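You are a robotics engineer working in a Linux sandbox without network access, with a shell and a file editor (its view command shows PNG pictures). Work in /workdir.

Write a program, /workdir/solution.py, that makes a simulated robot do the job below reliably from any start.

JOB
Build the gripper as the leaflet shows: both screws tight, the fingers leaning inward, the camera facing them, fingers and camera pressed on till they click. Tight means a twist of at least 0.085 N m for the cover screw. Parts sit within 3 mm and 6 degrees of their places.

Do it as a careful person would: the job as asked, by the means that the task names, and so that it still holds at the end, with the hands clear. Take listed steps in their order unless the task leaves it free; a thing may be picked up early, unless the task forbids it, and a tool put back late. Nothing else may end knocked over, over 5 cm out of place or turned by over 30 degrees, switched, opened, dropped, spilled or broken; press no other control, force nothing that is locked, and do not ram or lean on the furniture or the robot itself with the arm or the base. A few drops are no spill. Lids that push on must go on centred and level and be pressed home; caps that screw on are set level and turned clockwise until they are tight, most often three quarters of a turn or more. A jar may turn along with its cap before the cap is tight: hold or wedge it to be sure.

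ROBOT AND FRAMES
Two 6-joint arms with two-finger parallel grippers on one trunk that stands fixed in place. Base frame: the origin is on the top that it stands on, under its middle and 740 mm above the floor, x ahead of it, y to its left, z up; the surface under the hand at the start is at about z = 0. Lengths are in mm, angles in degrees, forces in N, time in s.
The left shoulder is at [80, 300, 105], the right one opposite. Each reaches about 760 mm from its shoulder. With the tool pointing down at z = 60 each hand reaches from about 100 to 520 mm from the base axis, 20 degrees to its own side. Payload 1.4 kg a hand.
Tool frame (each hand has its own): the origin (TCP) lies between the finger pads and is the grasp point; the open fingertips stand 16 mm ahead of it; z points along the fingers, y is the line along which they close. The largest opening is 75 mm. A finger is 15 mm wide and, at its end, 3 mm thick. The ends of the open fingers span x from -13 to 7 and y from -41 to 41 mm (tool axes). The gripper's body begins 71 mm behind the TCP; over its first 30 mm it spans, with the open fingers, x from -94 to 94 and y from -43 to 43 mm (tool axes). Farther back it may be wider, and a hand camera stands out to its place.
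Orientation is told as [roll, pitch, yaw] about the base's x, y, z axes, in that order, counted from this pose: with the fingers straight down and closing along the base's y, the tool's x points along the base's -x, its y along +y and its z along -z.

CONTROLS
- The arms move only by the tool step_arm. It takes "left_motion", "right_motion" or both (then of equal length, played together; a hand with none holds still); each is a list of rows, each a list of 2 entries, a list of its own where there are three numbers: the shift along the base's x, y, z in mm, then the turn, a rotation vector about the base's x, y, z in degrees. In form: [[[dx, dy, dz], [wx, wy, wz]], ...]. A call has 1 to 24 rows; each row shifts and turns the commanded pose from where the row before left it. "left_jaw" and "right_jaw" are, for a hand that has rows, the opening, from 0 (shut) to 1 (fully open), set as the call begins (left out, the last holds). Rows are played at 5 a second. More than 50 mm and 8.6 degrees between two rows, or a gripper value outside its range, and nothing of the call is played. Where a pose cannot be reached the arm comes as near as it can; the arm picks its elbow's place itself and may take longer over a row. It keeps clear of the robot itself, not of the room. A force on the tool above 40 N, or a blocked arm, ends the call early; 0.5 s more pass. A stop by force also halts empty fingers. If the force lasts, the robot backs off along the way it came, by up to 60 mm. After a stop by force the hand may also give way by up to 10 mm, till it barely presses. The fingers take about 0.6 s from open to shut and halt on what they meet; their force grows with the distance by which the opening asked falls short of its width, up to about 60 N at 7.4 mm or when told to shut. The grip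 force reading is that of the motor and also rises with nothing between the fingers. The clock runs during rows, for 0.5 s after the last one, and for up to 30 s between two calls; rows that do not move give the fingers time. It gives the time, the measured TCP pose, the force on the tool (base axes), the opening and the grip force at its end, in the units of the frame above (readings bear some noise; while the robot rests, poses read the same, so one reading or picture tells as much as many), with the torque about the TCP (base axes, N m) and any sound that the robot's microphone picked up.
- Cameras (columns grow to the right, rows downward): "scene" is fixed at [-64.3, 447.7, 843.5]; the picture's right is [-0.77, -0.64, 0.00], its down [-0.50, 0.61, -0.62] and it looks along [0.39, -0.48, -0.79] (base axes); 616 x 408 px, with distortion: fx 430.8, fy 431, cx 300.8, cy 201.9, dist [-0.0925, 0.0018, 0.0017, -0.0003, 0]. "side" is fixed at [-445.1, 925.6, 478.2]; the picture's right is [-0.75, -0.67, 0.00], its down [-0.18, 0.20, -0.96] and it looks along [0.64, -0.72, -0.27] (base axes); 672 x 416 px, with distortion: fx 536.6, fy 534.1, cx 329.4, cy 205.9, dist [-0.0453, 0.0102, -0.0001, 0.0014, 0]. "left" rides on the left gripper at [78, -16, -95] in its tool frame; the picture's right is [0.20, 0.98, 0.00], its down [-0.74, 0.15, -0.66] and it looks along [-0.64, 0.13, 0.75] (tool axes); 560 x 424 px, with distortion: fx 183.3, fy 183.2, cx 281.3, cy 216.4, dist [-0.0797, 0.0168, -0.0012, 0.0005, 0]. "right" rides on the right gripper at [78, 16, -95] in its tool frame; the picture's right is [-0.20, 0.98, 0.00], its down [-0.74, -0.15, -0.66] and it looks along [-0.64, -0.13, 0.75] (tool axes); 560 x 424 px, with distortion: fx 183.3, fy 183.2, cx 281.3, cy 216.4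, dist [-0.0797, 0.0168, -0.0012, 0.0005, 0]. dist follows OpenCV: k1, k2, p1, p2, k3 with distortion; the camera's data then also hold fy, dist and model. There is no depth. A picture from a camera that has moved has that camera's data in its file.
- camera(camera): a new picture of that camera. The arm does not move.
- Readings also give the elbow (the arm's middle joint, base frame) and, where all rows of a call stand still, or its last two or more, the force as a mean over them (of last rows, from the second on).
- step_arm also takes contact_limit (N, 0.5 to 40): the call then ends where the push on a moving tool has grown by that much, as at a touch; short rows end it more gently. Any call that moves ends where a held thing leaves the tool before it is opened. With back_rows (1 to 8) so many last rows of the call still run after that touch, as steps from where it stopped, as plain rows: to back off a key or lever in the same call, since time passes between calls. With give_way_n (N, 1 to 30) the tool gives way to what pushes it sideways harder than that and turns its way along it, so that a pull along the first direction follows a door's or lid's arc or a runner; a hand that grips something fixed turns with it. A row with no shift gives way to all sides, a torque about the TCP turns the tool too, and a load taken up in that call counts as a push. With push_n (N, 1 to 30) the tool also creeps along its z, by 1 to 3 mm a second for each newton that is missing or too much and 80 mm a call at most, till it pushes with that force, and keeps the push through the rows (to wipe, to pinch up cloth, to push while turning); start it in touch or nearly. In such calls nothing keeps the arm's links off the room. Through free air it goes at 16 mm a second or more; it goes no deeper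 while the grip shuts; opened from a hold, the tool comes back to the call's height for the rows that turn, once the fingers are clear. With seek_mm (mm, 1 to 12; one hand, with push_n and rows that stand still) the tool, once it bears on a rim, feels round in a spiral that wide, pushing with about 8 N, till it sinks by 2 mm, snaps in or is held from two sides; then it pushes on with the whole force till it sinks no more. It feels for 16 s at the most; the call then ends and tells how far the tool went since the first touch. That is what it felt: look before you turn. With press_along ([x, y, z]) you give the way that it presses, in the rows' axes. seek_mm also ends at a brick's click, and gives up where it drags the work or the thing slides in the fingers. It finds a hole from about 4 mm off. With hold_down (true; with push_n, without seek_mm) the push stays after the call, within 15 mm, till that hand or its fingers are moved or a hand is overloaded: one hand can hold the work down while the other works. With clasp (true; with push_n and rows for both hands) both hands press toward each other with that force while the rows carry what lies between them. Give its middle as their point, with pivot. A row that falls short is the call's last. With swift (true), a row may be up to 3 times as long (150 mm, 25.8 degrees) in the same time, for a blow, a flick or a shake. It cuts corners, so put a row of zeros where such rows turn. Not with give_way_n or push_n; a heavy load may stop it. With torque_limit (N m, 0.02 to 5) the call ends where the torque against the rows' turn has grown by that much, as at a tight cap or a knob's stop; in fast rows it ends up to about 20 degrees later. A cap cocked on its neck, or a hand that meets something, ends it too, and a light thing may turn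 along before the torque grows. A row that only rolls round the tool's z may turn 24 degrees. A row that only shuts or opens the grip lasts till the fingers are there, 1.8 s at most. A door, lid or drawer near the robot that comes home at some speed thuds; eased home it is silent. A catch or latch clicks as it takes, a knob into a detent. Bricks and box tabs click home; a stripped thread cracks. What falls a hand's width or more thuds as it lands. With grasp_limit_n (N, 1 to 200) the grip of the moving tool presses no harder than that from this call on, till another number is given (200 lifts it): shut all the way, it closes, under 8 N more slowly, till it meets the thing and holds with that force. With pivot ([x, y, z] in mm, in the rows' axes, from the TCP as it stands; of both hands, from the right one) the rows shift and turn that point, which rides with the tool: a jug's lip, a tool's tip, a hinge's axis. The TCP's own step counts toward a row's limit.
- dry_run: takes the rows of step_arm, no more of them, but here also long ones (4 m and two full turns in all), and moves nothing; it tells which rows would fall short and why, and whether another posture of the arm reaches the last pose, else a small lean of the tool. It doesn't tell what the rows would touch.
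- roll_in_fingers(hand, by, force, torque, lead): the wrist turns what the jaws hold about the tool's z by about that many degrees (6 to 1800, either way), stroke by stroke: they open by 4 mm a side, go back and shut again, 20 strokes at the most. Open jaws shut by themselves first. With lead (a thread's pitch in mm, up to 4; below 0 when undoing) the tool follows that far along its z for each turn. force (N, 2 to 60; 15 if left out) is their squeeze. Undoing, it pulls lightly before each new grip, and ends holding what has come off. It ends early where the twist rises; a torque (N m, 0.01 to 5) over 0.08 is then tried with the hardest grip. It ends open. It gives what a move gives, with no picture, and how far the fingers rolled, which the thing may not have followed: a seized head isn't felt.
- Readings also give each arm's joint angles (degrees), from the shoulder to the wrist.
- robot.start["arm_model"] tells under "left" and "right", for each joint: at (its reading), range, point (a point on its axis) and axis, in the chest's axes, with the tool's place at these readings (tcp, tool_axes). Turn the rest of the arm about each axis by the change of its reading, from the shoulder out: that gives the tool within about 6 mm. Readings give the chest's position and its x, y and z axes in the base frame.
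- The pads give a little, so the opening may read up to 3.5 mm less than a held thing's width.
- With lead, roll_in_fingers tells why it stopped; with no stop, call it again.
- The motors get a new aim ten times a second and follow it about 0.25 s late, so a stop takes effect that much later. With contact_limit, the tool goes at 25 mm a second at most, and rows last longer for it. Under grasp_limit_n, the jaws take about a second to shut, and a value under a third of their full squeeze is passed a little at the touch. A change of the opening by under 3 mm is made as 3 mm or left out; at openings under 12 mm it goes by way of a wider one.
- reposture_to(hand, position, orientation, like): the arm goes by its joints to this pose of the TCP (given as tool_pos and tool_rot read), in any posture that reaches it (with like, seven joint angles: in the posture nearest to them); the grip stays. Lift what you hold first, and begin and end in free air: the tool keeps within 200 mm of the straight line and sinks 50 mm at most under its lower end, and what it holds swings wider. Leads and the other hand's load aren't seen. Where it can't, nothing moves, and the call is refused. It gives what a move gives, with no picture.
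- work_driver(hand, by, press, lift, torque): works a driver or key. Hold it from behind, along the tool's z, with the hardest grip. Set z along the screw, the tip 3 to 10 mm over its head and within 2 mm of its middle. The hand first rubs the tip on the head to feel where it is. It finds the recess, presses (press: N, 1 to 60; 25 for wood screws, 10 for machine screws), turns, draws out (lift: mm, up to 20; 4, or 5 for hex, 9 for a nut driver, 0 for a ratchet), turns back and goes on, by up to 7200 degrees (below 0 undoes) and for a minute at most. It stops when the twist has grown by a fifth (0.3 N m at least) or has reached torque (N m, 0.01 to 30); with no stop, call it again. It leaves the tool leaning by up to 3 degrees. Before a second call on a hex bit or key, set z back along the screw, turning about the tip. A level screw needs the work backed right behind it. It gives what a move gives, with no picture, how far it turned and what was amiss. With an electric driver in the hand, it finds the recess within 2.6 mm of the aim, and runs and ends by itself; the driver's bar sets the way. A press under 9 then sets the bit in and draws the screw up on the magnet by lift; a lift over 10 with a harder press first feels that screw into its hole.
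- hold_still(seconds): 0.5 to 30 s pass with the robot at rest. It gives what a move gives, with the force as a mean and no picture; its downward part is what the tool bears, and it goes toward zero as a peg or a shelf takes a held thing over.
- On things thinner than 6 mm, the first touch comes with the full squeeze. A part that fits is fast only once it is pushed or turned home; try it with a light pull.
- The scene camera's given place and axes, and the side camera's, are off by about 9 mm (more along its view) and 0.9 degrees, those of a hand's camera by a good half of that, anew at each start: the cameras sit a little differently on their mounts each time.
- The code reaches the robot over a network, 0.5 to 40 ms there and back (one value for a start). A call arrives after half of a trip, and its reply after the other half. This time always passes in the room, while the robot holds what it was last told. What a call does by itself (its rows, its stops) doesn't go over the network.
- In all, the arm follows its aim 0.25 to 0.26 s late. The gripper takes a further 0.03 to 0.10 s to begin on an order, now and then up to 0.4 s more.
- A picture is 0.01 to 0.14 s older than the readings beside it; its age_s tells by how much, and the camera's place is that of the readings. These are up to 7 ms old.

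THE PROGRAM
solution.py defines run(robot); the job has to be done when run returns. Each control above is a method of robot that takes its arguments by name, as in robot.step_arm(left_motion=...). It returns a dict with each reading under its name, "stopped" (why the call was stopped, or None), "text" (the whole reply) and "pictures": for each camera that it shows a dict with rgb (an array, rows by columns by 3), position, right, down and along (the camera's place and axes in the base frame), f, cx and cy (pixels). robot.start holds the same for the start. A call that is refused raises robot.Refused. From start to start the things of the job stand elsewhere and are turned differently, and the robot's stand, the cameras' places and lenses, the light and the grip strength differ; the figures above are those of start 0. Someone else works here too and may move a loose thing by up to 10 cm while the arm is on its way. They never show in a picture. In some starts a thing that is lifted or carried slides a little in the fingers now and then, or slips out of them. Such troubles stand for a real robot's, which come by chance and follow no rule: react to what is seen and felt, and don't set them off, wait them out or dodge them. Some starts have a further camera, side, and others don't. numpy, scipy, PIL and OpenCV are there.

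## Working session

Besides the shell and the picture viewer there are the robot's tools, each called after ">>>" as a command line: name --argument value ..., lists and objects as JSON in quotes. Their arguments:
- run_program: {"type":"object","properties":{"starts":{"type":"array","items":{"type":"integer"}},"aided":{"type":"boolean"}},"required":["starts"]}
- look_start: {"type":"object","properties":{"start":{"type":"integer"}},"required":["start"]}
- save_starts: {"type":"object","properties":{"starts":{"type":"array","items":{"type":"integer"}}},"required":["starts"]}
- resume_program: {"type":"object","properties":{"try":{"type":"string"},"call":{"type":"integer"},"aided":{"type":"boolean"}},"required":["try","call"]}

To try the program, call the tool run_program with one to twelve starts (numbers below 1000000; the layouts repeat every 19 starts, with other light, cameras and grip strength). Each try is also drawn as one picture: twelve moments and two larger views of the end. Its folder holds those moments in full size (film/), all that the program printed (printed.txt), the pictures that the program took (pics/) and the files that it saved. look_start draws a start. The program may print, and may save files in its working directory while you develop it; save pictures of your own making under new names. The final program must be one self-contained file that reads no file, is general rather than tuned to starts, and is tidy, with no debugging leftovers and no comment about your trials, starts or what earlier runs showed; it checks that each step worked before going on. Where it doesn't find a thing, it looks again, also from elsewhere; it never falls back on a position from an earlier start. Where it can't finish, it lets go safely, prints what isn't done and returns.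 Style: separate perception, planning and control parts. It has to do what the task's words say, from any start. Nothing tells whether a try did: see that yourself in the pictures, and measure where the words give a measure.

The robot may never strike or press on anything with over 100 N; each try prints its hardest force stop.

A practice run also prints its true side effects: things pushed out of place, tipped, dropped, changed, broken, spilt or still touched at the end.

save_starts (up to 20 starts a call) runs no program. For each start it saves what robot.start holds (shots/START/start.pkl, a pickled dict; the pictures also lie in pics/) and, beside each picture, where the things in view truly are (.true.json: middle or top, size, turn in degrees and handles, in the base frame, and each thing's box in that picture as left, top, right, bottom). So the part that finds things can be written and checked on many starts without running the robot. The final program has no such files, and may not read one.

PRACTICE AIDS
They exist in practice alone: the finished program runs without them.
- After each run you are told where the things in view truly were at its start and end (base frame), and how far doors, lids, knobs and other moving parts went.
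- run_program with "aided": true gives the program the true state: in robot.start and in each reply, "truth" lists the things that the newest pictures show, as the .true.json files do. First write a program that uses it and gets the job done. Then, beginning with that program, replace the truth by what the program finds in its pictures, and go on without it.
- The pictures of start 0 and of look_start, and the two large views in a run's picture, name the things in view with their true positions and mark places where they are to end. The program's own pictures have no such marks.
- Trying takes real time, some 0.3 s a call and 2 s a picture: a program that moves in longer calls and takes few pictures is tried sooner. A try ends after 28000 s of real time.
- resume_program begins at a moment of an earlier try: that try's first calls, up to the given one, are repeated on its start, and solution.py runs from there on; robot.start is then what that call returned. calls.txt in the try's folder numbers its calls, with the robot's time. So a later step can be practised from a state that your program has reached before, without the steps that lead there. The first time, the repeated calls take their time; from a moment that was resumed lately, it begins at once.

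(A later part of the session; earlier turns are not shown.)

>>> run_program --starts '[15,3]' --aided true

```text
start 15: the program ran to its end; ended at 1359 s after 815 calls; force stops 0; side effects: none; picture: runs/040_start15/film.png
truly, at the start (base frame, mm): gripper motor middle [508.0, -63.0, 19.0], turned -71.0 degrees; drive pinion middle [274.0, -34.0, 5.0], turned 135.0 degrees; toothed slide middle [366.0, 175.0, 14.0], turned 162.0 degrees; toothed slide middle [280.0, 203.0, 14.0], turned 37.0 degrees; slotted cover middle [330.0, 309.0, 8.0], turned 20.0 degrees; fingertip middle [430.0, 252.0, 12.0], turned -133.0 degrees; fingertip middle [310.0, 124.0, 12.0], turned 117.0 degrees; camera post middle [482.0, -230.0, 47.0], turned -89.0 degrees; cover screw middle [447.0, 148.0, 17.0], turned 62.0 degrees; cover screw middle [551.0, -198.0, 9.0], turned -118.0 degrees; gripper finger middle [272.0, 41.0, 30.0], turned 75.0 degrees; gripper finger middle [361.0, -39.0, 30.0], turned 44.0 degrees; wrist camera middle [360.0, -152.0, 17.0], turned -59.0 degrees; t-handle hex key middle [482.0, -277.0, 57.0], turned -89.0 degrees; tool holder middle [482.0, -215.0, 13.0], turned -89.0 degrees; filament spool middle [665.0, -400.0, 31.0], turned -71.0 degrees
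truly, at the end (base frame, mm): gripper motor middle [380.0, 70.0, 43.0], turned -90.0 degrees; drive pinion middle [380.0, 70.0, 57.0], turned 95.0 degrees; toothed slide middle [388.0, 85.0, 66.0], turned 91.0 degrees; toothed slide middle [372.0, 56.0, 66.0], turned -90.0 degrees; slotted cover middle [380.0, 70.0, 71.0], turned -90.0 degrees; fingertip middle [380.0, 52.0, 125.0], turned 89.0 degrees; fingertip middle [380.0, 89.0, 125.0], turned 91.0 degrees; camera post middle [433.0, 70.0, 75.0], turned -90.0 degrees; cover screw middle [412.0, 70.0, 64.0], turned -85.0 degrees; cover screw middle [348.0, 70.0, 64.0], turned -172.0 degrees; gripper finger middle [380.0, 40.0, 98.0], turned -90.0 degrees; gripper finger middle [380.0, 101.0, 98.0], turned 91.0 degrees; wrist camera middle [429.0, 70.0, 124.0], turned -90.0 degrees; t-handle hex key middle [482.0, -277.0, 57.0], turned -89.0 degrees; tool holder middle [482.0, -215.0, 13.0], turned -89.0 degrees; parts bin middle [655.0, 420.0, 63.0], turned -90.0 degrees
* FINISHED
["== camera: call 814, t=1355.0 real 2347 cpu 72 wait {'step_arm': 2089.3, 'camera': 177.3}"]

start 3: the program ran to its end; ended at 1261 s after 792 calls; force stops 0; side effects: none; picture: runs/040_start3/film.png
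truly, at the start (base frame, mm): gripper motor middle [249.0, 414.0, 19.0], turned -113.0 degrees; drive pinion middle [290.0, 217.0, 5.0], turned 26.0 degrees; toothed slide middle [233.0, 87.0, 14.0], turned 12.0 degrees; toothed slide middle [367.0, 253.0, 14.0], turned 103.0 degrees; slotted cover middle [465.0, 215.0, 8.0], turned -92.0 degrees; fingertip middle [308.0, 48.0, 12.0], turned 179.0 degrees; fingertip middle [379.0, -150.0, 12.0], turned -171.0 degrees; camera post middle [481.0, -234.0, 47.0], turned -93.0 degrees; cover screw middle [508.0, 259.0, 9.0], turned 104.0 degrees; cover screw middle [350.0, -296.0, 9.0], turned 83.0 degrees; gripper finger middle [212.0, 166.0, 30.0], turned 117.0 degrees; gripper finger middle [335.0, -81.0, 30.0], turned 128.0 degrees; wrist camera middle [508.0, -14.0, 17.0], turned 66.0 degrees; t-handle hex key middle [478.0, -281.0, 57.0], turned -93.0 degrees; tool holder middle [481.0, -219.0, 13.0], turned -93.0 degrees; parts bin middle [655.0, 420.0, 63.0], turned -90.0 degrees
truly, at the end (base frame, mm): gripper motor middle [380.0, 70.0, 43.0], turned -90.0 degrees; drive pinion middle [380.0, 70.0, 57.0], turned -85.0 degrees; toothed slide middle [372.0, 56.0, 66.0], turned -90.0 degrees; toothed slide middle [388.0, 85.0, 66.0], turned 90.0 degrees; slotted cover middle [380.0, 70.0, 71.0], turned 90.0 degrees; fingertip middle [380.0, 89.0, 125.0], turned 90.0 degrees; fingertip middle [380.0, 52.0, 125.0], turned 90.0 degrees; camera post middle [433.0, 70.0, 75.0], turned -90.0 degrees; cover screw middle [412.0, 70.0, 64.0], turned -27.0 degrees; cover screw middle [348.0, 70.0, 64.0], turned -45.0 degrees; gripper finger middle [380.0, 101.0, 98.0], turned 90.0 degrees; gripper finger middle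 [380.0, 40.0, 98.0], turned -90.0 degrees; wrist camera middle [429.0, 70.0, 124.0], turned -90.0 degrees; t-handle hex key middle [478.0, -281.0, 57.0], turned -93.0 degrees; tool holder middle [481.0, -219.0, 13.0], turned -93.0 degrees; parts bin middle [655.0, 420.0, 63.0], turned -90.0 degrees
* FINISHED
["== camera: call 791, t=1256.9 real 2126 cpu 64 wait {'step_arm': 1888.9, 'camera': 162.0}"]
```

```bash
cd /workdir; grep -c . /tmp/p1.txt; grep '!!!\|???' /tmp/p1.txt | head; wc -l src/*.py; ls runs | tail -5; wc -l runs/040_start*/log.txt
```

```text
30
   117 src/a_geometry.py
   133 src/b_shape.py
   205 src/c_parts.py
   155 src/d_arm.py
   262 src/e_vision.py
   232 src/f_belief.py
   344 src/g_scene.py
    48 src/h_clutter.py
   448 src/i_plan.py
   215 src/j_control.py
   454 src/k_job.py
  2613 total
037_start5
038_start5
039_start5
040_start15
040_start3
  174 runs/040_start15/log.txt
  164 runs/040_start3/log.txt
  338 total
```

```bash
cd /workdir; cat src/k_job.py
```

```text
# ----------------------------------------------------------------------------
# The job
# ----------------------------------------------------------------------------

LOOSE_KINDS = (HOLDER, COVER, RACK, CAMERA, TIP, PINION, MOTOR, FINGER, SCREW)
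THREAD = 6.0
TIGHT = 0.14
SEARCH = np.array([0.55 * np.sqrt(max(k - 2, 0)) * np.array([np.cos(2.4 * k), np.sin(2.4 * k)]) for k in range(18)])


@dataclass(eq=False)
class Seat:
    """Where a part belongs on the one under it.

    On its way there it can catch on ledges so many mm higher, and it takes a shove (N) to pass them.
    It is pressed home with up to push (N), or else let go drop mm higher.
    """
    name: str
    kind: Kind
    under: "Seat"
    pose: np.ndarray
    ledges: tuple
    shove: float = 0.0
    push: float = 8.0
    clicks: bool = False
    drop: float = 0.0
    thing: Thing = None

    @property
    def place(self):
        return self.under.thing.pose @ self.pose


def leaflet(housing):
    """The seats, in the order of the leaflet."""
    base = Seat("housing", HOUSING, None, np.eye(4), (), thing=housing)
    motor = Seat("motor", MOTOR, base, shift([0, 0, 24.3]), (27.7,), push=0, drop=13)
    pinion = Seat("pinion", PINION, motor, shift([0, 0, 28]), (10,))
    racks = [Seat(f"{which} slide", RACK, base, upright(x, 0, TRAY, turn), (10.5,))
             for which, x, turn in (("first", 36, 0), ("second", -36, 180))]
    cover = Seat("cover", COVER, base, shift([0, 0, RIM]), (17.5, 4))
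    screws = [Seat(f"{which} screw", SCREW, base, shift([0, y, LID - 12 + THREAD]), (6,), push=4)
              for which, y in (("first", 32), ("second", -32))]
    fingers = [Seat(rack.name.replace("slide", "finger"), FINGER, rack, shift([0, 0, 15.5]), (12,), push=34, clicks=True)
               for rack in racks]
    tips = [Seat(finger.name + "tip", TIP, finger, shift([-19, 0, 46]), (12,), shove=12, push=20) for finger in fingers]
    post = Seat("camera post", POST, base, shift([0, 53, 32.2]), (20,))
    camera = Seat("camera", CAMERA, post, shift([0, 0, 74.8]), (10,), push=34, clicks=True)
    return [motor, pinion, *racks, cover, *screws, *fingers, *tips, post, camera]


class Handler:
    """Looks for parts, takes them and sets them down."""

    def __init__(self, robot):
        self.scene = Scene(robot.start)
        self.belief = self.scene.belief
        self.rig = Rig(robot, self.belief)
        self.arms = {hand: Arm(self.rig, hand) for hand in HANDS}
        self.planner = Planner(self.scene, self.rig.postures)
        self.move, self.picture = None, None
        self.lost, self.misleading = [], []

    def survey(self):
        """Looks over the whole table with each hand in turn."""
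        for hand, arm in self.arms.items():
            self.scene.pictures.append(self.rig.picture(hand, self.rig.robot.start))
            self.scene.see_own_hand(self.scene.pictures[-1])
            arm.travel([arm.solve(shift([-48, 0, 56]) @ turned_about(arm.pose[:3, 3], [0, -8, 0]) @ arm.pose)], 10)
            arm.travel([PARKED])
        for hand, arm in self.arms.items():
            for postures in SURVEY, SECOND_SURVEY:
                for posture in postures:
                    arm.travel([posture])
                    self.scene.pictures.append(self.rig.picture(hand))
                self.scene.see_own_hand(self.scene.pictures[-1])
                arm.travel([PARKED])
                if self.scene.locate_housing(hand):
                    break
            else:
                raise Trouble("the housing is not to be seen")

    def take_stock(self):
        for kind in LOOSE_KINDS:
            hints = self.scene.search(kind) + [None] * kind.count
            self.lost += [(kind, hint) for hint in hints[:kind.count - len(self.scene.all(kind))]]
            if kind is HOLDER and self.scene.all(HOLDER):
                self.scene.find_post(self.scene.pictures)
        self.planner.clutter = Clutter(self.scene)
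        if self.lost:
            self.recover()
            self.planner.clutter = Clutter(self.scene)

    def look(self, hand, *things):
        """Takes a picture and follows the things in it; tells whether it showed the last one."""
        self.picture = self.rig.picture(hand)
        fits = [self.scene.follow(thing, self.picture) for thing in things]
        self.fits = [f and round(f.agreement, 2) for f in fits]  # dev
        return bool(fits[-1])

    def views(self, points, targets, count, but=None):
        """Takes so many pictures of the points, one by one and from different sides."""
        for hand, tool in itertools.islice(self.planner.viewpoints(points, targets, but), count + 4):
            if count == 0:
                return
            try:
                self.go(self.arms[hand], tool, VIEW_OPENING)
            except Trouble as trouble:
                print(trouble)
                continue
            self.look(hand, self.scene.housing)
            count -= 1
            yield self.picture

    def inspect(self, thing, times=1):
        """Looks at a thing from close by, from several sides if need be; tells whether it is where it should be."""
        seen = 0
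        for picture in self.views(thing.points, CLOSE_BY, times + 1, thing):
            seen += bool(self.scene.follow(thing, picture))
            log("inspect", thing.kind.name, picture.hand, seen)
            snap(self, [thing])
            if seen == times:
                break
        return seen > 0

    def examine(self, thing):
        """Finds out anew how a thing lies; tells whether it is there at all."""
        found = self.scene.reconsider(thing, list(self.views(thing.points, CLOSE_BY, 4, thing)))
        log("examined", found, truth_of(self, thing))
        snap(self, [thing])
        return found

    def hunt(self, kind, near=None):
        """Looks for a missing thing: around where it was last known to be, then everywhere."""
        pictures = []
        cleared = [place for place in self.misleading if (norm(self.misleading - place, axis=1) < 15).sum() > 2]

        def possible(place):
            free = kind is not POST or self.planner.clutter.gap(np.array([[*place[:2], 10, 0]]))[0] > 5
            return free and all(norm(place[:2] - old[:2]) > 15 for old in cleared)

        for points, count in self.planner.hiding_places(near):
            pictures += self.views(points, FROM_AFAR, count)
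            suspects = self.scene.suspects(kind, pictures[-8:], possible)
            log("hunt", kind.name, points.mean(0), len(pictures), self.scene.debug)
            for suspect in suspects[:2]:
                thing = self.belief.add(kind, suspect.pose, np.eye(6))
                if self.examine(thing):
                    if kind is HOLDER:
                        self.scene.find_post(pictures)
                    return True
                cleared.append(thing.middle)
                self.belief.things.remove(thing)
        return False

    def lose(self, thing):
        """Forgets how a thing lies, and notes that it has to be looked for."""
        self.lost.append((thing.kind, self.belief.located(thing, self.rig.postures)[0][:3, 3]))
        self.belief.things.remove(thing)

    def distrust(self, thing):
        """Loses a thing that could not be taken; a place that keeps misleading is not believed again."""
        self.misleading.append(thing.middle)
        self.lose(thing)

    def recover(self):
        while self.lost:
            self.hunt(*self.lost.pop(0))

    def go(self, arm, goal, opening=None):
        """Brings the hand to a pose by a clear way, the other arm standing aside."""
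        for other in self.arms.values():
            if other is not arm:
                self.park(other)
        (posture,), (room,) = arm.true.solve(goal)
        if room < 1:
            raise Trouble(f"the {arm.hand} arm cannot reach that far")
        self.reach(arm, posture, opening)

    def park(self, arm):
        if np.abs(arm.posture - PARKED).max() > 5:
            self.reach(arm, PARKED)

    def reach(self, arm, posture, opening=None):
        path = self.planner.room(arm.hand).path(arm.posture, posture, max(opening or 0, arm.opening))
        if path is None:
            raise Trouble(f"no clear way for the {arm.hand} arm")
        arm.travel(path, opening)

    def pick(self, move):
        """Comes down on a thing, looking again and again, and lifts it."""
        thing, hold, hand = move.thing, move.hold, move.hold.hand
        arm, housing, rise = self.arms[hand], self.scene.housing, approach(thing.kind, move.up)

        def above(height):
            return shift([0, 0, height]) @ thing.pose @ hold.pose

        def come_over():
            self.go(arm, above(rise), hold.grip.opening)
            return self.look(hand, housing, thing)

        self.belief.loosen(thing, level_spread(thing.kind, thing.pose, 2, 2, 0, 0, 0, 3))
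        hidden = self.scene.bared(apply(above(rise), self.belief.mounts[hand][:3, 3]), thing.points, thing).mean() < 0.6
        if hidden or not come_over():
            if not self.inspect(thing, 2):
                self.distrust(thing)
                raise Trouble("it is not where it was")
            come_over()
        log("over", self.fits, hidden, truth_of(self, thing))
        snap(self, [thing])
        arm.settle(above(12), 2)
        self.look(hand, housing, thing)
        arm.settle(above(3), 1.2)
        arm.settle(above(0), 0.8)
        self.look(hand, housing, thing)
        if not hold.grip.fits(arm.jaws(0, 4)):
            log("missed", arm.opening, truth_of(self, thing))
            self.distrust(thing)
            arm.jaws(hold.grip.opening, 3)
            arm.rise(rise)
            raise Trouble("it was not between the fingers")
        self.belief.hand_over(thing, hand, self.rig.postures)
        self.belief.clamp(thing, hold)
        self.move = move
        arm.rise(30)
        self.look(hand, thing)
        log("lifted", as_step(hold.pose @ thing.pose), self.fits, arm.opening, truth_of(self, thing))

    def let_go(self, arm, thing):
        self.belief.hand_over(thing, None, self.rig.postures)
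        grip, self.move = self.move.hold.grip, None
        arm.jaws(grip.opening - 1, 3)
        arm.rise(approach(thing.kind, thing.up))

    def set_down(self, arm, thing, spot):
        """Leaves a held thing on the table; if it may topple, it is looked for anew."""
        def goal(height):
            return shift([0, 0, height]) @ spot @ inv(thing.pose)

        self.go(arm, goal(25))
        self.look(arm.hand, self.scene.housing, thing)
        arm.settle(goal(4), 2, thing.middle)
        arm.slide([goal(height) for height in np.linspace(3, -4, 8)], 2)
        log("set down", as_step(inv(spot) @ arm.pose @ thing.pose), arm.force)
        arm.relax()
        self.let_go(arm, thing)
        if spot[2, 2] < 0.99:
            self.lose(thing)
        else:
            self.belief.reset(thing, upright(*thing.pose[:2, 3], 0, yaw_of(thing.pose)), spread(1.5, 1.5, 0.1, 0.1, 0.1, 2))
            thing.clear = self.look(arm.hand, thing)
            snap(self, [thing])

    def empty_hands(self):
        """Sets down what a hand still holds, or notes that it has slipped out."""
        if self.move:
            move, arm = self.move, self.arms[self.move.hold.hand]
            if move.hold.grip.fits(arm.jaws(0)):
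                arm.rise(30)
                self.set_down(arm, move.thing, self.planner.resting_place(move))
                move.thing.clear = False
            else:
                print(f"The {move.thing.kind.name} has slipped out of the fingers.")
                self.move = None
                self.lose(move.thing)
                arm.rise(40)


class Builder(Handler):
    """Fits the parts, one seat after the other."""

    def __init__(self, robot):
        super().__init__(robot)
        self.seats, self.done = [], []

    def build(self):
        if not self.seats:
            self.survey()
            checkpoint(self, "survey")
            self.take_stock()
            self.seats = leaflet(self.scene.housing)
            checkpoint(self, "stock")
        for seat in self.seats:
            if seat.name in self.done:  # dev
                continue  # dev
            self.planner.attempts = []
            self.persist(self.fit, seat)
            if seat.kind is SCREW:
                self.persist(self.tighten, seat)
            self.done.append(seat.name)
            checkpoint(self, seat.name.replace(" ", ""))

    def persist(self, step, seat):
        """Tries a step until it has worked, clearing up after each failure."""
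        for _ in range(12):
            try:
                self.empty_hands()
                return step(seat)
            except Trouble as trouble:
                print(f"{seat.name}: {trouble}")
        raise Hopeless(f"the {seat.name} could not be fitted")

    def loose(self, kind):
        """The things of a kind that are still to be fitted, each of them well known."""
        for thing in self.scene.all(kind):
            if not thing.fitted and not thing.clear and not self.examine(thing):
                self.lose(thing)
        self.recover()
        if all(thing.fitted for thing in self.scene.all(kind)) and not self.hunt(kind):
            raise Hopeless(f"the {kind.name} is nowhere to be seen")
        return [thing for thing in self.scene.all(kind) if not thing.fitted]

    def fit(self, seat):
        """Brings a part to its seat, by way of spots on the table if it needs another hold."""
        turns = seat.kind.likenesses
        for _ in range(5):
            things = self.loose(seat.kind)
            move = self.planner.choose(things, seat.place @ shift([0, 0, seat.drop]) @ turns, seat.ledges[0] - seat.drop + 12)
            if not move.thing:
                for thing in things:
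                    self.distrust(thing)
                raise Trouble("no hand can take it there")
            log(seat.name, move.merit, move.hold.hand, move.hold.grip, move.hold.liking, move.up, move.place, move.spot is not None and (move.spot[:2, 3], move.spot[2, :3]))
            arm = self.arms[move.hold.hand]
            self.planner.attempts.append(move.hold)
            self.pick(move)
            if move.spot is None:
                self.insert(arm, move.thing, seat, turns[move.place])
                return self.release(arm, move.thing, seat)
            self.set_down(arm, move.thing, move.spot)
        raise Trouble("no hold leads to the seat")

    def insert(self, arm, thing, seat, turn):
        """Lowers a held part past each ledge, lifting it and trying a little aside where it catches, and presses it home."""
        marks = list(dict.fromkeys([self.scene.housing, seat.under.thing, thing]))

        def held():
            return thing.pose @ inv(turn)

        def goal(height, aside=(0, 0)):
            return seat.place @ shift([*aside, height]) @ inv(held())

        def offset():
            return (inv(seat.place) @ arm.pose @ held())[:3, 3]

        def press(force):
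            arm.push(goal(offset()[2], offset()[:2] / 2), force, held()[:3, 3])

        self.go(arm, goal(seat.ledges[0] + 12))
        self.look(arm.hand, *marks)
        log("arrived", self.fits, offset(), arm.opening, truth_of(self, thing))
        arm.sounds.clear()
        for ledge in seat.ledges:
            drift = np.zeros(2)
            for aside in SEARCH:
                arm.settle(goal(ledge + 2.5, aside - drift), 0.7, held()[:3, 3])
                self.look(arm.hand, *marks)
                snap(self, marks[::-1]) if not aside.any() else 0
                arm.slide([goal(ledge + height, aside - drift) for height in np.linspace(1.5, -7, 9)], 2)
                drift += 0.4 * (offset()[:2] - aside)
                if seat.shove:
                    press(seat.shove)
                log("tried", self.fits, aside, offset(), arm.force)
                if offset()[2] < ledge - min(3, 0.55 * ledge) - 0.17 * seat.shove:
                    break
            else:
                raise Trouble("it does not go in")
        aside = offset()[:2] / 2
        arm.slide([goal(height, aside) for height in np.linspace(offset()[2] - 3, seat.drop - (not seat.drop), 6)], 2)
        for force in np.linspace(0, seat.push, int(seat.push / 4) + 1)[1:]:
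            if seat.clicks and arm.sounds:
                break
            press(force)
        log("pushed", seat.push and force, offset(), arm.force, arm.sounds)
        arm.relax()
        log("relaxed", offset(), arm.force)
        if seat.clicks and not arm.sounds:
            raise Trouble("it does not click")

    def release(self, arm, thing, seat):
        """Lets go of a part in its seat, and makes sure that it sits there."""
        self.let_go(arm, thing)
        self.belief.relabel(thing, seat.kind.alignment(thing.pose, seat.place))
        thing.pose = thing.pose @ shift([0, 0, -seat.drop])
        self.belief.loosen(thing, spread(2, 2, 2, 2, 2, 2))
        self.belief.assume(partial(self.belief.relative, thing, seat.under.thing, self.rig.postures),
                           seat.pose, [0.5, 0.5, 1.5, 0.5, 0.5, 1 if seat.kind.period else 30])
        thing.fitted = True
        seen = self.look(arm.hand, self.scene.housing, thing) or self.inspect(thing) or self.examine(thing)
        log("left", self.fits, as_step(inv(seat.place) @ thing.pose), truth_of(self, thing))
        snap(self, [thing, seat.under.thing])
        if not seen and self.hunt(thing.kind, thing.middle):
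            self.belief.things.remove(thing)
            raise Trouble("it has fallen off its seat")
        self.belief.relabel(thing, seat.kind.alignment(thing.pose, seat.place))
        off = as_step(inv(seat.place) @ thing.pose)
        if norm(off[:3]) > 2.7 or norm(off[3:]) > 15:
            thing.fitted = False
            raise Trouble("it does not sit right")
        seat.thing = thing

    def tighten(self, seat):
        """Turns a screw down with the fingers until it twists back hard."""
        housing, screw, home = seat.under.thing, seat.thing, seat.pose @ shift([0, 0, -THREAD])
        hand, tools = self.planner.stroke(screw, housing.pose @ home)
        if len(tools) < 6:
            raise Trouble("there is no room to turn it")
        arm, stroke, turned = self.arms[hand], inv(housing.pose) @ tools, 0.0
        self.go(arm, shift([0, 0, 25]) @ tools[0], 20)
        self.look(hand, housing, screw)
        tools = housing.pose @ stroke
        twists = [0.0, 0.0]
        while turned < 360 * THREAD + 1200:
            arm.settle(tools[0], 1.2)
            arm.jaws(0, 4)
            reached, twist = arm.twist_through(shift([0, 0, -3 * (turned < 300)]) @ tools)
            turned, twists = turned + max(reached, 3) * Planner.STROKE_STEP, [twists[1], twist]
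            arm.relax()
            arm.jaws(20)
            if min(twists) > TIGHT:
                break
            arm.slide(tools[reached::-1], 0)
        log("turned", hand, len(tools), turned, twists, arm.sounds)
        arm.rise(25)
        self.belief.loosen(screw, spread(0.2, 0.2, 3, 0.1, 0.1, 1))
        screw.pose = housing.pose @ home @ shift([0, 0, max(THREAD - turned / 360, 0) / 2])
        seen = self.look(hand, housing, screw) or self.inspect(screw)
        height = (inv(housing.pose @ home) @ screw.pose)[2, 3]
        log("tight", self.fits, height, truth_of(self, screw))
        snap(self, [screw, housing])
        if min(twists) <= TIGHT or not seen or height > 1.8:
            raise Trouble("it is not tight yet")

    def withdraw(self):
        """Leaves both hands empty and clear of everything."""
        for step in (self.empty_hands, self.empty_hands, *(partial(self.park, arm) for arm in self.arms.values())):
            try:
                step()
            except Trouble as trouble:
                print(trouble)


def run(robot):
    builder = Builder(robot)
    try:
        builder.build()
    except (Trouble, Hopeless) as trouble:
        left = [seat.name for seat in builder.seats if seat.name not in builder.done]
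        print(f"Not finished, as {trouble}. Still to do: {', '.join(left) or 'everything'}.")
    else:
        print("The gripper is built.")
    builder.withdraw()
```

```bash
cd /workdir; cut -c1-230 runs/040_start15/log.txt | grep -v '^ *[0-9.]* *[0-9]* *tried' | head -180; cat /tmp/p1.txt | cut -c1-200
```

```text
housing left ((0.90,0.81),(0.89,0.73),(0.88,0.71),(0.90,0.71))
housing right ((0.89,0.68),(0.86,0.60),(0.91,0.68))
== survey: call 48, t=88.9 real 119 cpu 4 wait {'step_arm': 83.6, 'camera': 31.7}
hunt screw [379.36 70.29 72.55] 2 ((0.34,(440.00,134.00,21.00)),(0.19,(335.00,1.00,24.00)),(0.18,(348.00,87.00,88.00)),(0.17,(487.00,-131.00,3.00)))
recognised screw 0.59 True [-0.01 0.01 1.00] [446.85 146.58 18.61]
examined True T[0.3 0.1 -1.7 y0 t0/1]
== stock: call 61, t=145.8 real 221 cpu 34 wait {'step_arm': 134.4, 'camera': 41.0}
motor 0.70 right G(-90,w40,lip0) 0.90 [-0.00 -0.00 1.00] 1 False
over (0.84,0.78) False T[-0.9 0.2 0.0 y-0 t0/0]
lifted [0.08 0.00 0.26 -0.04 0.01 -0.01] (0.75) 38.90 T[-0.6 -0.1 -0.3 y-0 t0/0]
arrived (0.94,0.70) [0.56 -0.65 36.44] 38.90 T[-0.2 0.4 0.2 y-0 t1/0]
pushed 0 [-0.70 0.03 13.56] [1.71 2.32 0.62] ()
relaxed [-0.70 0.03 13.56] [0.90 2.10 0.40]
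left (0.96,0.81) [0.02 0.07 0.62 -0.04 -0.05 0.14] T[0.2 -0.0 -0.9 y-0 t0/0]
== motor: call 88, t=182.2 real 269 cpu 35 wait {'step_arm': 174.1, 'camera': 49.1}
recognised pinion 0.37 False [-0.01 -0.01 1.00] [274.99 -33.39 5.34]
examined True T[-1.1 -0.7 -0.6 y-0 t0/0]
pinion 0.97 left G(75,w27.4,lip0) 0.97 [0.01 -0.00 1.00] 0 False
over (None,0.77) False T[-0.3 0.6 -0.5 y-0 t0/0]
lifted [0.39 1.32 -0.70 0.08 -0.02 0.00] (0.74) 25.80 T[0.1 0.5 -1.3 y0 t0/0]
arrived (0.91,0.87,0.69) [2.70 -0.99 22.90] 25.80 T[0.1 0.5 -1.3 y0 t1/0]
pushed 8.00 [-0.26 -0.98 -1.36] [0.42 -0.04 8.59] ()
relaxed [-0.35 -0.21 -0.05] [1.70 -1.30 1.40]
left (0.93,0.67) [-0.13 -0.09 -0.51 0.03 -0.11 0.27] T[0.3 -0.3 0.1 y1 t0/0]
== pinion: call 127, t=249.8 real 364 cpu 40 wait {'step_arm': 251.6, 'camera': 61.8}
first slide 0.97 left G(0,w12,lip0) 0.97 [0.00 0.00 1.00] 0 False
over (0.83,0.87) False T[-0.1 0.5 0.0 y-0 t0/0]
lifted [-0.29 0.03 0.24 0.02 -0.20 -0.01] (0.91) 10.90 T[-0.5 -0.6 -0.3 y-0 t0/0]
arrived (0.87,0.89) [-0.43 0.29 20.49] 10.90 T[-0.1 -0.5 -0.6 y-0 t1/0]
pushed 8.00 [-0.13 0.28 -0.54] [-0.68 1.28 5.99] ()
relaxed [-0.02 1.17 0.45] [0.40 0.20 -0.40]
left (0.88,0.69) [0.12 0.39 0.55 -0.30 -0.12 -0.36] T[0.4 -1.1 -0.6 y0 t0/0]
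== firstslide: call 153, t=283.8 real 418 cpu 41 wait {'step_arm': 297.0, 'camera': 69.1}
second slide 0.97 left G(180,w12,lip0) 0.97 [0.00 0.00 1.00] 0 False
over (0.80,0.82) False T[-0.2 -0.3 0.0 y-0 t0/0]
lifted [0.48 0.12 0.34 -0.00 -0.19 -0.04] (0.81) 10.90 T[-0.4 -1.2 -0.3 y-0 t0/0]
arrived (0.84,0.69) [-0.31 -0.36 22.46] 10.90 T[0.2 0.1 -0.6 y-0 t0/0]
pushed 8.00 [0.47 0.91 -1.12] [-0.58 0.25 7.31] ()
relaxed [0.99 -0.03 -0.01] [2.70 -2.10 2.20]
left (0.86,0.75) [0.02 0.13 0.08 -0.08 0.00 -0.32] T[-0.1 -0.2 -0.2 y-1 t0/0]
== secondslide: call 180, t=317.6 real 469 cpu 42 wait {'step_arm': 339.0, 'camera': 76.6}
cover 0.97 left G(15,w21.9,lip0) 0.97 [-0.00 -0.00 1.00] 0 False
over (0.79,0.80) False T[0.1 0.7 0.0 y1 t0/0]
lifted [0.37 0.16 0.92 0.00 -0.08 0.25] (0.82) 20.70 T[-0.0 0.0 0.2 y0 t0/0]
arrived (0.88,0.87) [-2.02 -1.57 26.97] 20.70 T[0.8 -0.2 -0.5 y-0 t1/0]
pushed 8.00 [0.65 -1.08 -0.65] [-1.35 1.05 5.93] ()
relaxed [1.16 -0.47 1.04] [1.70 -1.00 0.50]
left (0.92,0.76) [0.07 -0.05 0.39 0.12 -0.21 0.16] T[0.4 -0.2 0.0 y-0 t0/0]
== cover: call 209, t=357.3 real 541 cpu 44 wait {'step_arm': 400.8, 'camera': 85.1}
first screw 0.97 left G(15,w9.9,lip0) 0.97 [-0.01 0.01 1.00] 0 False
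over (None,0.70) False T[0.9 -0.4 -1.8 y0 t0/1]
lifted [0.29 0.12 0.51 0.09 -0.33 -0.06] (0.65) 8.30 T[0.7 -1.3 -1.8 y0 t1/1]
arrived (0.87,0.76) [-2.48 0.86 15.59] 8.30 T[0.5 -1.7 -2.1 y0 t0/0]
pushed 4.00 [-2.02 -0.22 1.21] [-2.28 1.10 1.56] ()
relaxed [-2.18 0.08 1.79] [1.70 1.00 1.30]
left (0.86,0.74) [-0.09 -0.14 0.39 0.06 0.01 0.18] T[0.5 -0.3 0.1 y0 t0/0]
  ! 320 {'stopped': 'stopped in row 16 (left hand): the torque grew by the amount asked; the commanded pose is now the measured one', 'stopped in row 16 (left hand)': 'the torque grew by the amount asked; the commanded pose is now
twists 19 (0.16,0.17,0.25,0.24)
  ! 331 {'stopped': 'stopped in row 3 (left hand): the torque grew by the amount asked; the commanded pose is now the measured one', 'stopped in row 3 (left hand)': 'the torque grew by the amount asked; the commanded pose is now t
twists 6 (0.31,0.28,0.28,0.28)
turned left 24 2257.50 (0.22,0.28) ()
tight (0.91,0.73) -0.09 T[0.3 -0.2 0.6 y0 t0/0]
== firstscrew: call 339, t=622.8 real 1095 cpu 52 wait {'step_arm': 938.3, 'camera': 94.3}
second screw 0.90 right G(15,w9.9,lip0) 0.90 [-0.00 -0.00 1.00] 5 False
over (None,0.84) False T[-1.7 0.2 0.0 y0 t0/0]
lifted [0.09 -0.01 1.58 0.02 -0.08 0.74] (0.85) 8.50 T[-1.6 0.3 0.4 y0 t1/0]
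arrived (0.94,0.87) [-0.58 -0.13 16.30] 8.50 T[-0.5 0.2 1.2 y0 t1/0]
pushed 4.00 [0.22 1.20 -1.08] [1.50 1.91 5.10] ()
relaxed [-0.29 1.42 -0.30] [1.10 1.80 0.50]
left (0.93,0.90) [0.05 0.11 0.15 0.01 0.02 0.31] T[0.3 -0.2 0.3 y0 t0/0]
  ! 452 {'stopped': 'stopped in row 21 (left hand): the torque grew by the amount asked; the commanded pose is now the measured one', 'stopped in row 21 (left hand)': 'the torque grew by the amount asked; the commanded pose is now
  ! 460 {'stopped': 'stopped in row 3 (left hand): the torque grew by the amount asked; the commanded pose is now the measured one', 'stopped in row 3 (left hand)': 'the torque grew by the amount asked; the commanded pose is now t
twists 5 (0.07,0.16,0.19,0.14)
  ! 471 {'stopped': 'stopped in row 3 (left hand): the torque grew by the amount asked; the commanded pose is now the measured one', 'stopped in row 3 (left hand)': 'the torque grew by the amount asked; the commanded pose is now t
twists 5 (0.18,0.16,0.14,0.20)
turned left 24 2265.00 (0.16,0.17) ()
tight (0.87,0.75) 0.11 T[0.4 -0.2 0.4 y0 t0/0]
== secondscrew: call 479, t=890.4 real 1506 cpu 56 wait {'step_arm': 1336.8, 'camera': 103.7}
first finger 0.39 right G(0,w22.1,lip0) 0.97 [0.00 -0.00 1.00] None ([237.00 0.00],[0.00 0.00 1.00])
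over (0.79,0.78) False T[0.1 0.0 0.0 y-0 t0/0]
lifted [-0.15 0.02 -0.52 0.01 0.10 -0.00] (0.69) 21.20 T[0.0 -0.2 0.0 y-0 t0/0]
set down [0.53 0.07 -0.40 0.11 -0.04 0.03] [0.62 0.42 4.23]
first finger 0.97 left G(0,w22.1,lip0) 0.97 [0.00 -0.00 1.00] 0 False
over (0.60,0.56) False T[-0.6 0.0 0.0 y0 t0/0]
lifted [-0.44 -0.11 0.40 0.10 -0.22 0.02] (0.54) 21.20 T[-0.3 -0.4 -0.2 y-1 t0/0]
arrived (0.89,0.78,None) [0.22 0.02 21.70] 21.20 T[0.4 -1.7 -0.7 y-1 t1/1]
  ! 561 {'heard': 'snap'}
pushed 21.25 [0.55 -1.17 -2.37] [-0.59 0.50 16.04] (snap)
relaxed [0.42 -0.62 0.31] [-0.50 1.00 0.50]
left (0.90,0.68) [-0.04 -0.05 -0.22 0.02 -0.07 -0.09] T[0.1 -1.1 0.5 y-0 t0/0]
== firstfinger: call 565, t=999.5 real 1710 cpu 61 wait {'step_arm': 1517.1, 'camera': 122.8}
second finger 0.78 right G(0,w22.1,lip0) 0.78 [0.00 0.00 1.00] 0 False
over (0.89,0.76) False T[0.0 -0.7 0.0 y0 t0/0]
lifted [0.86 0.08 0.60 -0.14 0.06 -0.04] (0.62) 21.20 T[-1.5 -0.7 -0.6 y0 t1/0]
arrived (None,0.71,0.67) [0.76 2.40 20.54] 21.20 T[0.7 0.6 -0.4 y0 t1/1]
  ! 592 {'heard': 'snap'}
pushed 21.25 [-2.02 1.66 -4.31] [-1.20 -0.87 15.67] (snap)
relaxed [0.50 0.24 0.12] [0.60 0.60 0.70]
left (0.89,0.83) [-0.06 -0.07 -0.57 0.03 -0.13 0.03] T[0.2 0.9 0.8 y0 t0/0]
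== secondfinger: call 596, t=1046.1 real 1789 cpu 63 wait {'step_arm': 1586.7, 'camera': 130.6}
first fingertip 0.90 left G(0,w18,lip0) 0.90 [-0.00 -0.00 1.00] 0 False
over (0.92,0.90) False T[-0.7 0.1 0.5 y-2 t0/0]
SLID 0.97 1.28 [-2.82 -0.11 2.39 0.37 1.85 -0.63]
lifted [1.64 -0.37 -0.45 -0.67 1.75 0.42] (0.83) 16.30 T[-1.9 -0.9 0.5 y-0 t0/2]
arrived (0.83,0.67,0.70) [-1.05 -2.28 22.37] 16.30 T[-0.2 1.1 1.0 y-0 t1/1]
pushed 20.00 [-2.71 -2.46 -4.00] [0.81 -0.27 19.49] ()
relaxed [-0.77 -1.50 -0.69] [0.70 -1.00 2.10]
left (0.83,0.78) [-0.17 -0.43 -1.79 0.05 -0.01 0.29] T[0.2 1.8 2.2 y0 t0/0]
== firstfingertip: call 625, t=1094.7 real 1877 cpu 64 wait {'step_arm': 1666.5, 'camera': 137.3}
second fingertip 0.78 left G(180,w18,lip0) 0.78 [0.00 -0.00 1.00] 0 False
over (0.67,0.96) False T[-0.9 1.0 0.5 y-1 t0/0]
SLID 1.17 1.35 [1.68 -0.28 0.72 -2.21 -10.13 -0.28]
lifted [-1.50 -0.39 -0.34 -1.28 9.71 0.69] (0.89) 16.30 T[-0.6 1.3 0.8 y-1 t0/10]
arrived (0.83,0.63,0.85) [0.23 3.47 23.96] 16.30 T[-0.2 -0.0 1.2 y-1 t11/0]
SLID 1.12 1.27 [0.05 -0.28 -3.26 2.79 9.95 -1.29]
pushed 20.00 [3.04 2.57 -4.96] [-1.16 0.17 19.45] ()
relaxed [0.31 0.68 -1.28] [-1.00 0.30 0.70]
left (0.84,0.81) [0.16 -0.16 -1.61 0.21 0.04 0.36] T[0.1 1.9 1.6 y1 t0/0]
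== secondfingertip: call 714, t=1221.2 real 2154 cpu 67 wait {'step_arm': 1924.9, 'camera': 153.5}
camera post 0.31 right G(90,w14,lip0) 0.97 [-0.00 0.00 1.00] None ([230.00 0.00],[0.00 0.00 1.00])
over (0.97,0.89) False T[-0.3 0.3 0.3 y1 t0/0]
lifted [0.27 1.26 0.00 0.19 -0.15 -0.01] (0.85) 12.90 T[-0.8 1.1 0.0 y1 t1/0]
set down [1.05 0.70 -0.74 -0.01 -0.22 0.04] [1.12 0.94 4.61]
camera post 0.90 left G(0,w8,lip0) 0.90 [-0.00 0.00 1.00] 0 False
over (0.55,0.86) False T[-0.5 0.2 0.5 y1 t0/0]
lifted [0.24 0.07 -0.57 0.02 -0.06 0.04] (0.70) 7.00 T[0.1 0.6 0.0 y-1 t0/0]
arrived (0.85,0.66) [0.05 -3.58 27.60] 7.00 T[0.3 -1.0 -1.3 y-0 t1/1]
pushed 8.00 [-1.43 0.19 -0.99] [0.10 -0.20 7.90] ()
relaxed [-0.58 0.78 0.51] [-0.40 1.20 0.70]
left (0.75,0.66) [-0.03 -0.07 0.10 -0.02 0.02 0.65] T[0.3 -0.3 0.2 y-1 t0/0]
== camerapost: call 771, t=1299.6 real 2267 cpu 70 wait {'step_arm': 2021.0, 'camera': 167.9}
camera 0.78 left G(0,w32,lip0) 0.78 [-0.00 -0.00 1.00] 0 False
over (None,0.84) False T[-1.0 1.6 0.0 y-1 t0/0]
lifted [-1.14 0.04 -0.62 -0.07 0.11 0.02] (0.69) 30.90 T[-2.3 0.6 -0.8 y-1 t1/0]
arrived (None,0.57,0.69) [-0.64 -1.73 21.96] 30.90 T[-0.1 1.3 -0.1 y-1 t1/1]
  ! 810 {'heard': 'snap'}
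pushed 25.50 [-1.72 -2.08 -4.78] [0.03 0.07 20.27] (snap)
relaxed [-0.07 0.29 0.06] [0.50 -0.30 2.30]
left (None,0.75) [0.00 0.15 0.12 -0.17 -0.05 0.15] T[0.1 -0.2 -0.3 y-0 t0/0]
== camera: call 814, t=1355.0 real 2347 cpu 72 wait {'step_arm': 2089.3, 'camera': 177.3}
* FINISHED
toothed slide [0.00 0.00 1.00] [350.00 342.00] 1slide:l0.90 0
toothed slide [0.00 0.69 -0.72] [310.00 249.00] 1slide:l0.02>r0.10>(46:0)r0.97 5
toothed slide [0.38 -0.93 -0.00] [268.00 219.00] 1slide:r0.16>(45:0)r0.97 5
toothed slide [-0.00 1.00 0.00] [238.00 190.00] 1slide:l0.16>(30:0)r0.97 20
toothed slide [-1.00 -0.00 -0.00] [338.00 365.00] 1slide:l0.17>(40:0)r0.97 24
finger [0.00 0.00 1.00] [172.00 94.00] 1finger:r0.97 0
finger [-0.85 -0.00 -0.53] [396.00 317.00] 1finger:l0.06>r0.16>(22:0)r0.39>r0.97 8
finger [-0.00 -0.99 -0.11] [148.00 107.00] 1finger:l0.17>r0.70 4
finger [-0.00 0.99 -0.11] [387.00 -182.00] 1finger:r0.20>r0.97 4
finger [0.96 0.00 0.29] [489.00 139.00] 1finger:l0.25>r0.39>r0.97 3
toothed slide [0.00 0.00 1.00] [350.00 342.00] 1slide:l0.90 0
toothed slide [0.00 0.69 -0.72] [132.00 193.00] 1slide:r0.05>l0.10>(46:0)r0.97 34
toothed slide [0.38 -0.93 -0.00] [268.00 219.00] 1slide:l0.06>(45:0)r0.97 14
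toothed slide [-0.00 1.00 0.00] [324.00 -278.00] 1slide:r0.16>(30:0)l0.87 18
toothed slide [-1.00 -0.00 -0.00] [212.00 -181.00] 1slide:r0.20>(20:0)l0.90 14
finger [0.00 0.00 1.00] [172.00 94.00] 1finger:r0.97 0
finger [-0.85 -0.00 -0.53] [396.00 317.00] 1finger:l0.06>l0.16>(22:0)r0.97 7
finger [-0.00 -0.99 -0.11] [148.00 107.00] 1finger:l0.20>r0.97 4
finger [-0.00 0.99 -0.11] [387.00 -182.00] 1finger:r0.20>r0.97 4
finger [0.96 0.00 0.29] [459.00 -268.00] 1finger:r0.15>r0.97 18
toothed slide [0.00 0.00 1.00] [350.00 342.00] 1slide:l0.96 0
toothed slide [0.00 0.69 -0.72] [310.00 249.00] 1slide:l0.11>r0.20>(30:0)l0.97 26
toothed slide [0.38 -0.93 -0.00] [367.00 -359.00] 1slide:r0.10>(53:0)l0.96 10
toothed slide [-0.00 1.00 0.00] [324.00 -278.00] 1slide:r0.16>(30:0)r0.59 17
toothed slide [-1.00 -0.00 -0.00] [338.00 365.00] 1slide:l0.17>(40:0)l0.97 21
finger [0.00 0.00 1.00] [245.00 -258.00] 1finger:r0.36>l0.90 1
finger [-0.85 -0.00 -0.53] [352.00 -292.00] 1finger:r0.16>(22:0)r0.36>l0.90 4
finger [-0.00 -0.99 -0.11] [533.00 -350.00] 1finger:r0.62>l0.20>r0.90 4
finger [-0.00 0.99 -0.11] [327.00 -333.00] 1finger:r0.20>l0.90 3
finger [0.96 0.00 0.29] [504.00 71.00] 1finger:l0.11>l0.28>r0.36>l0.90 18
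```

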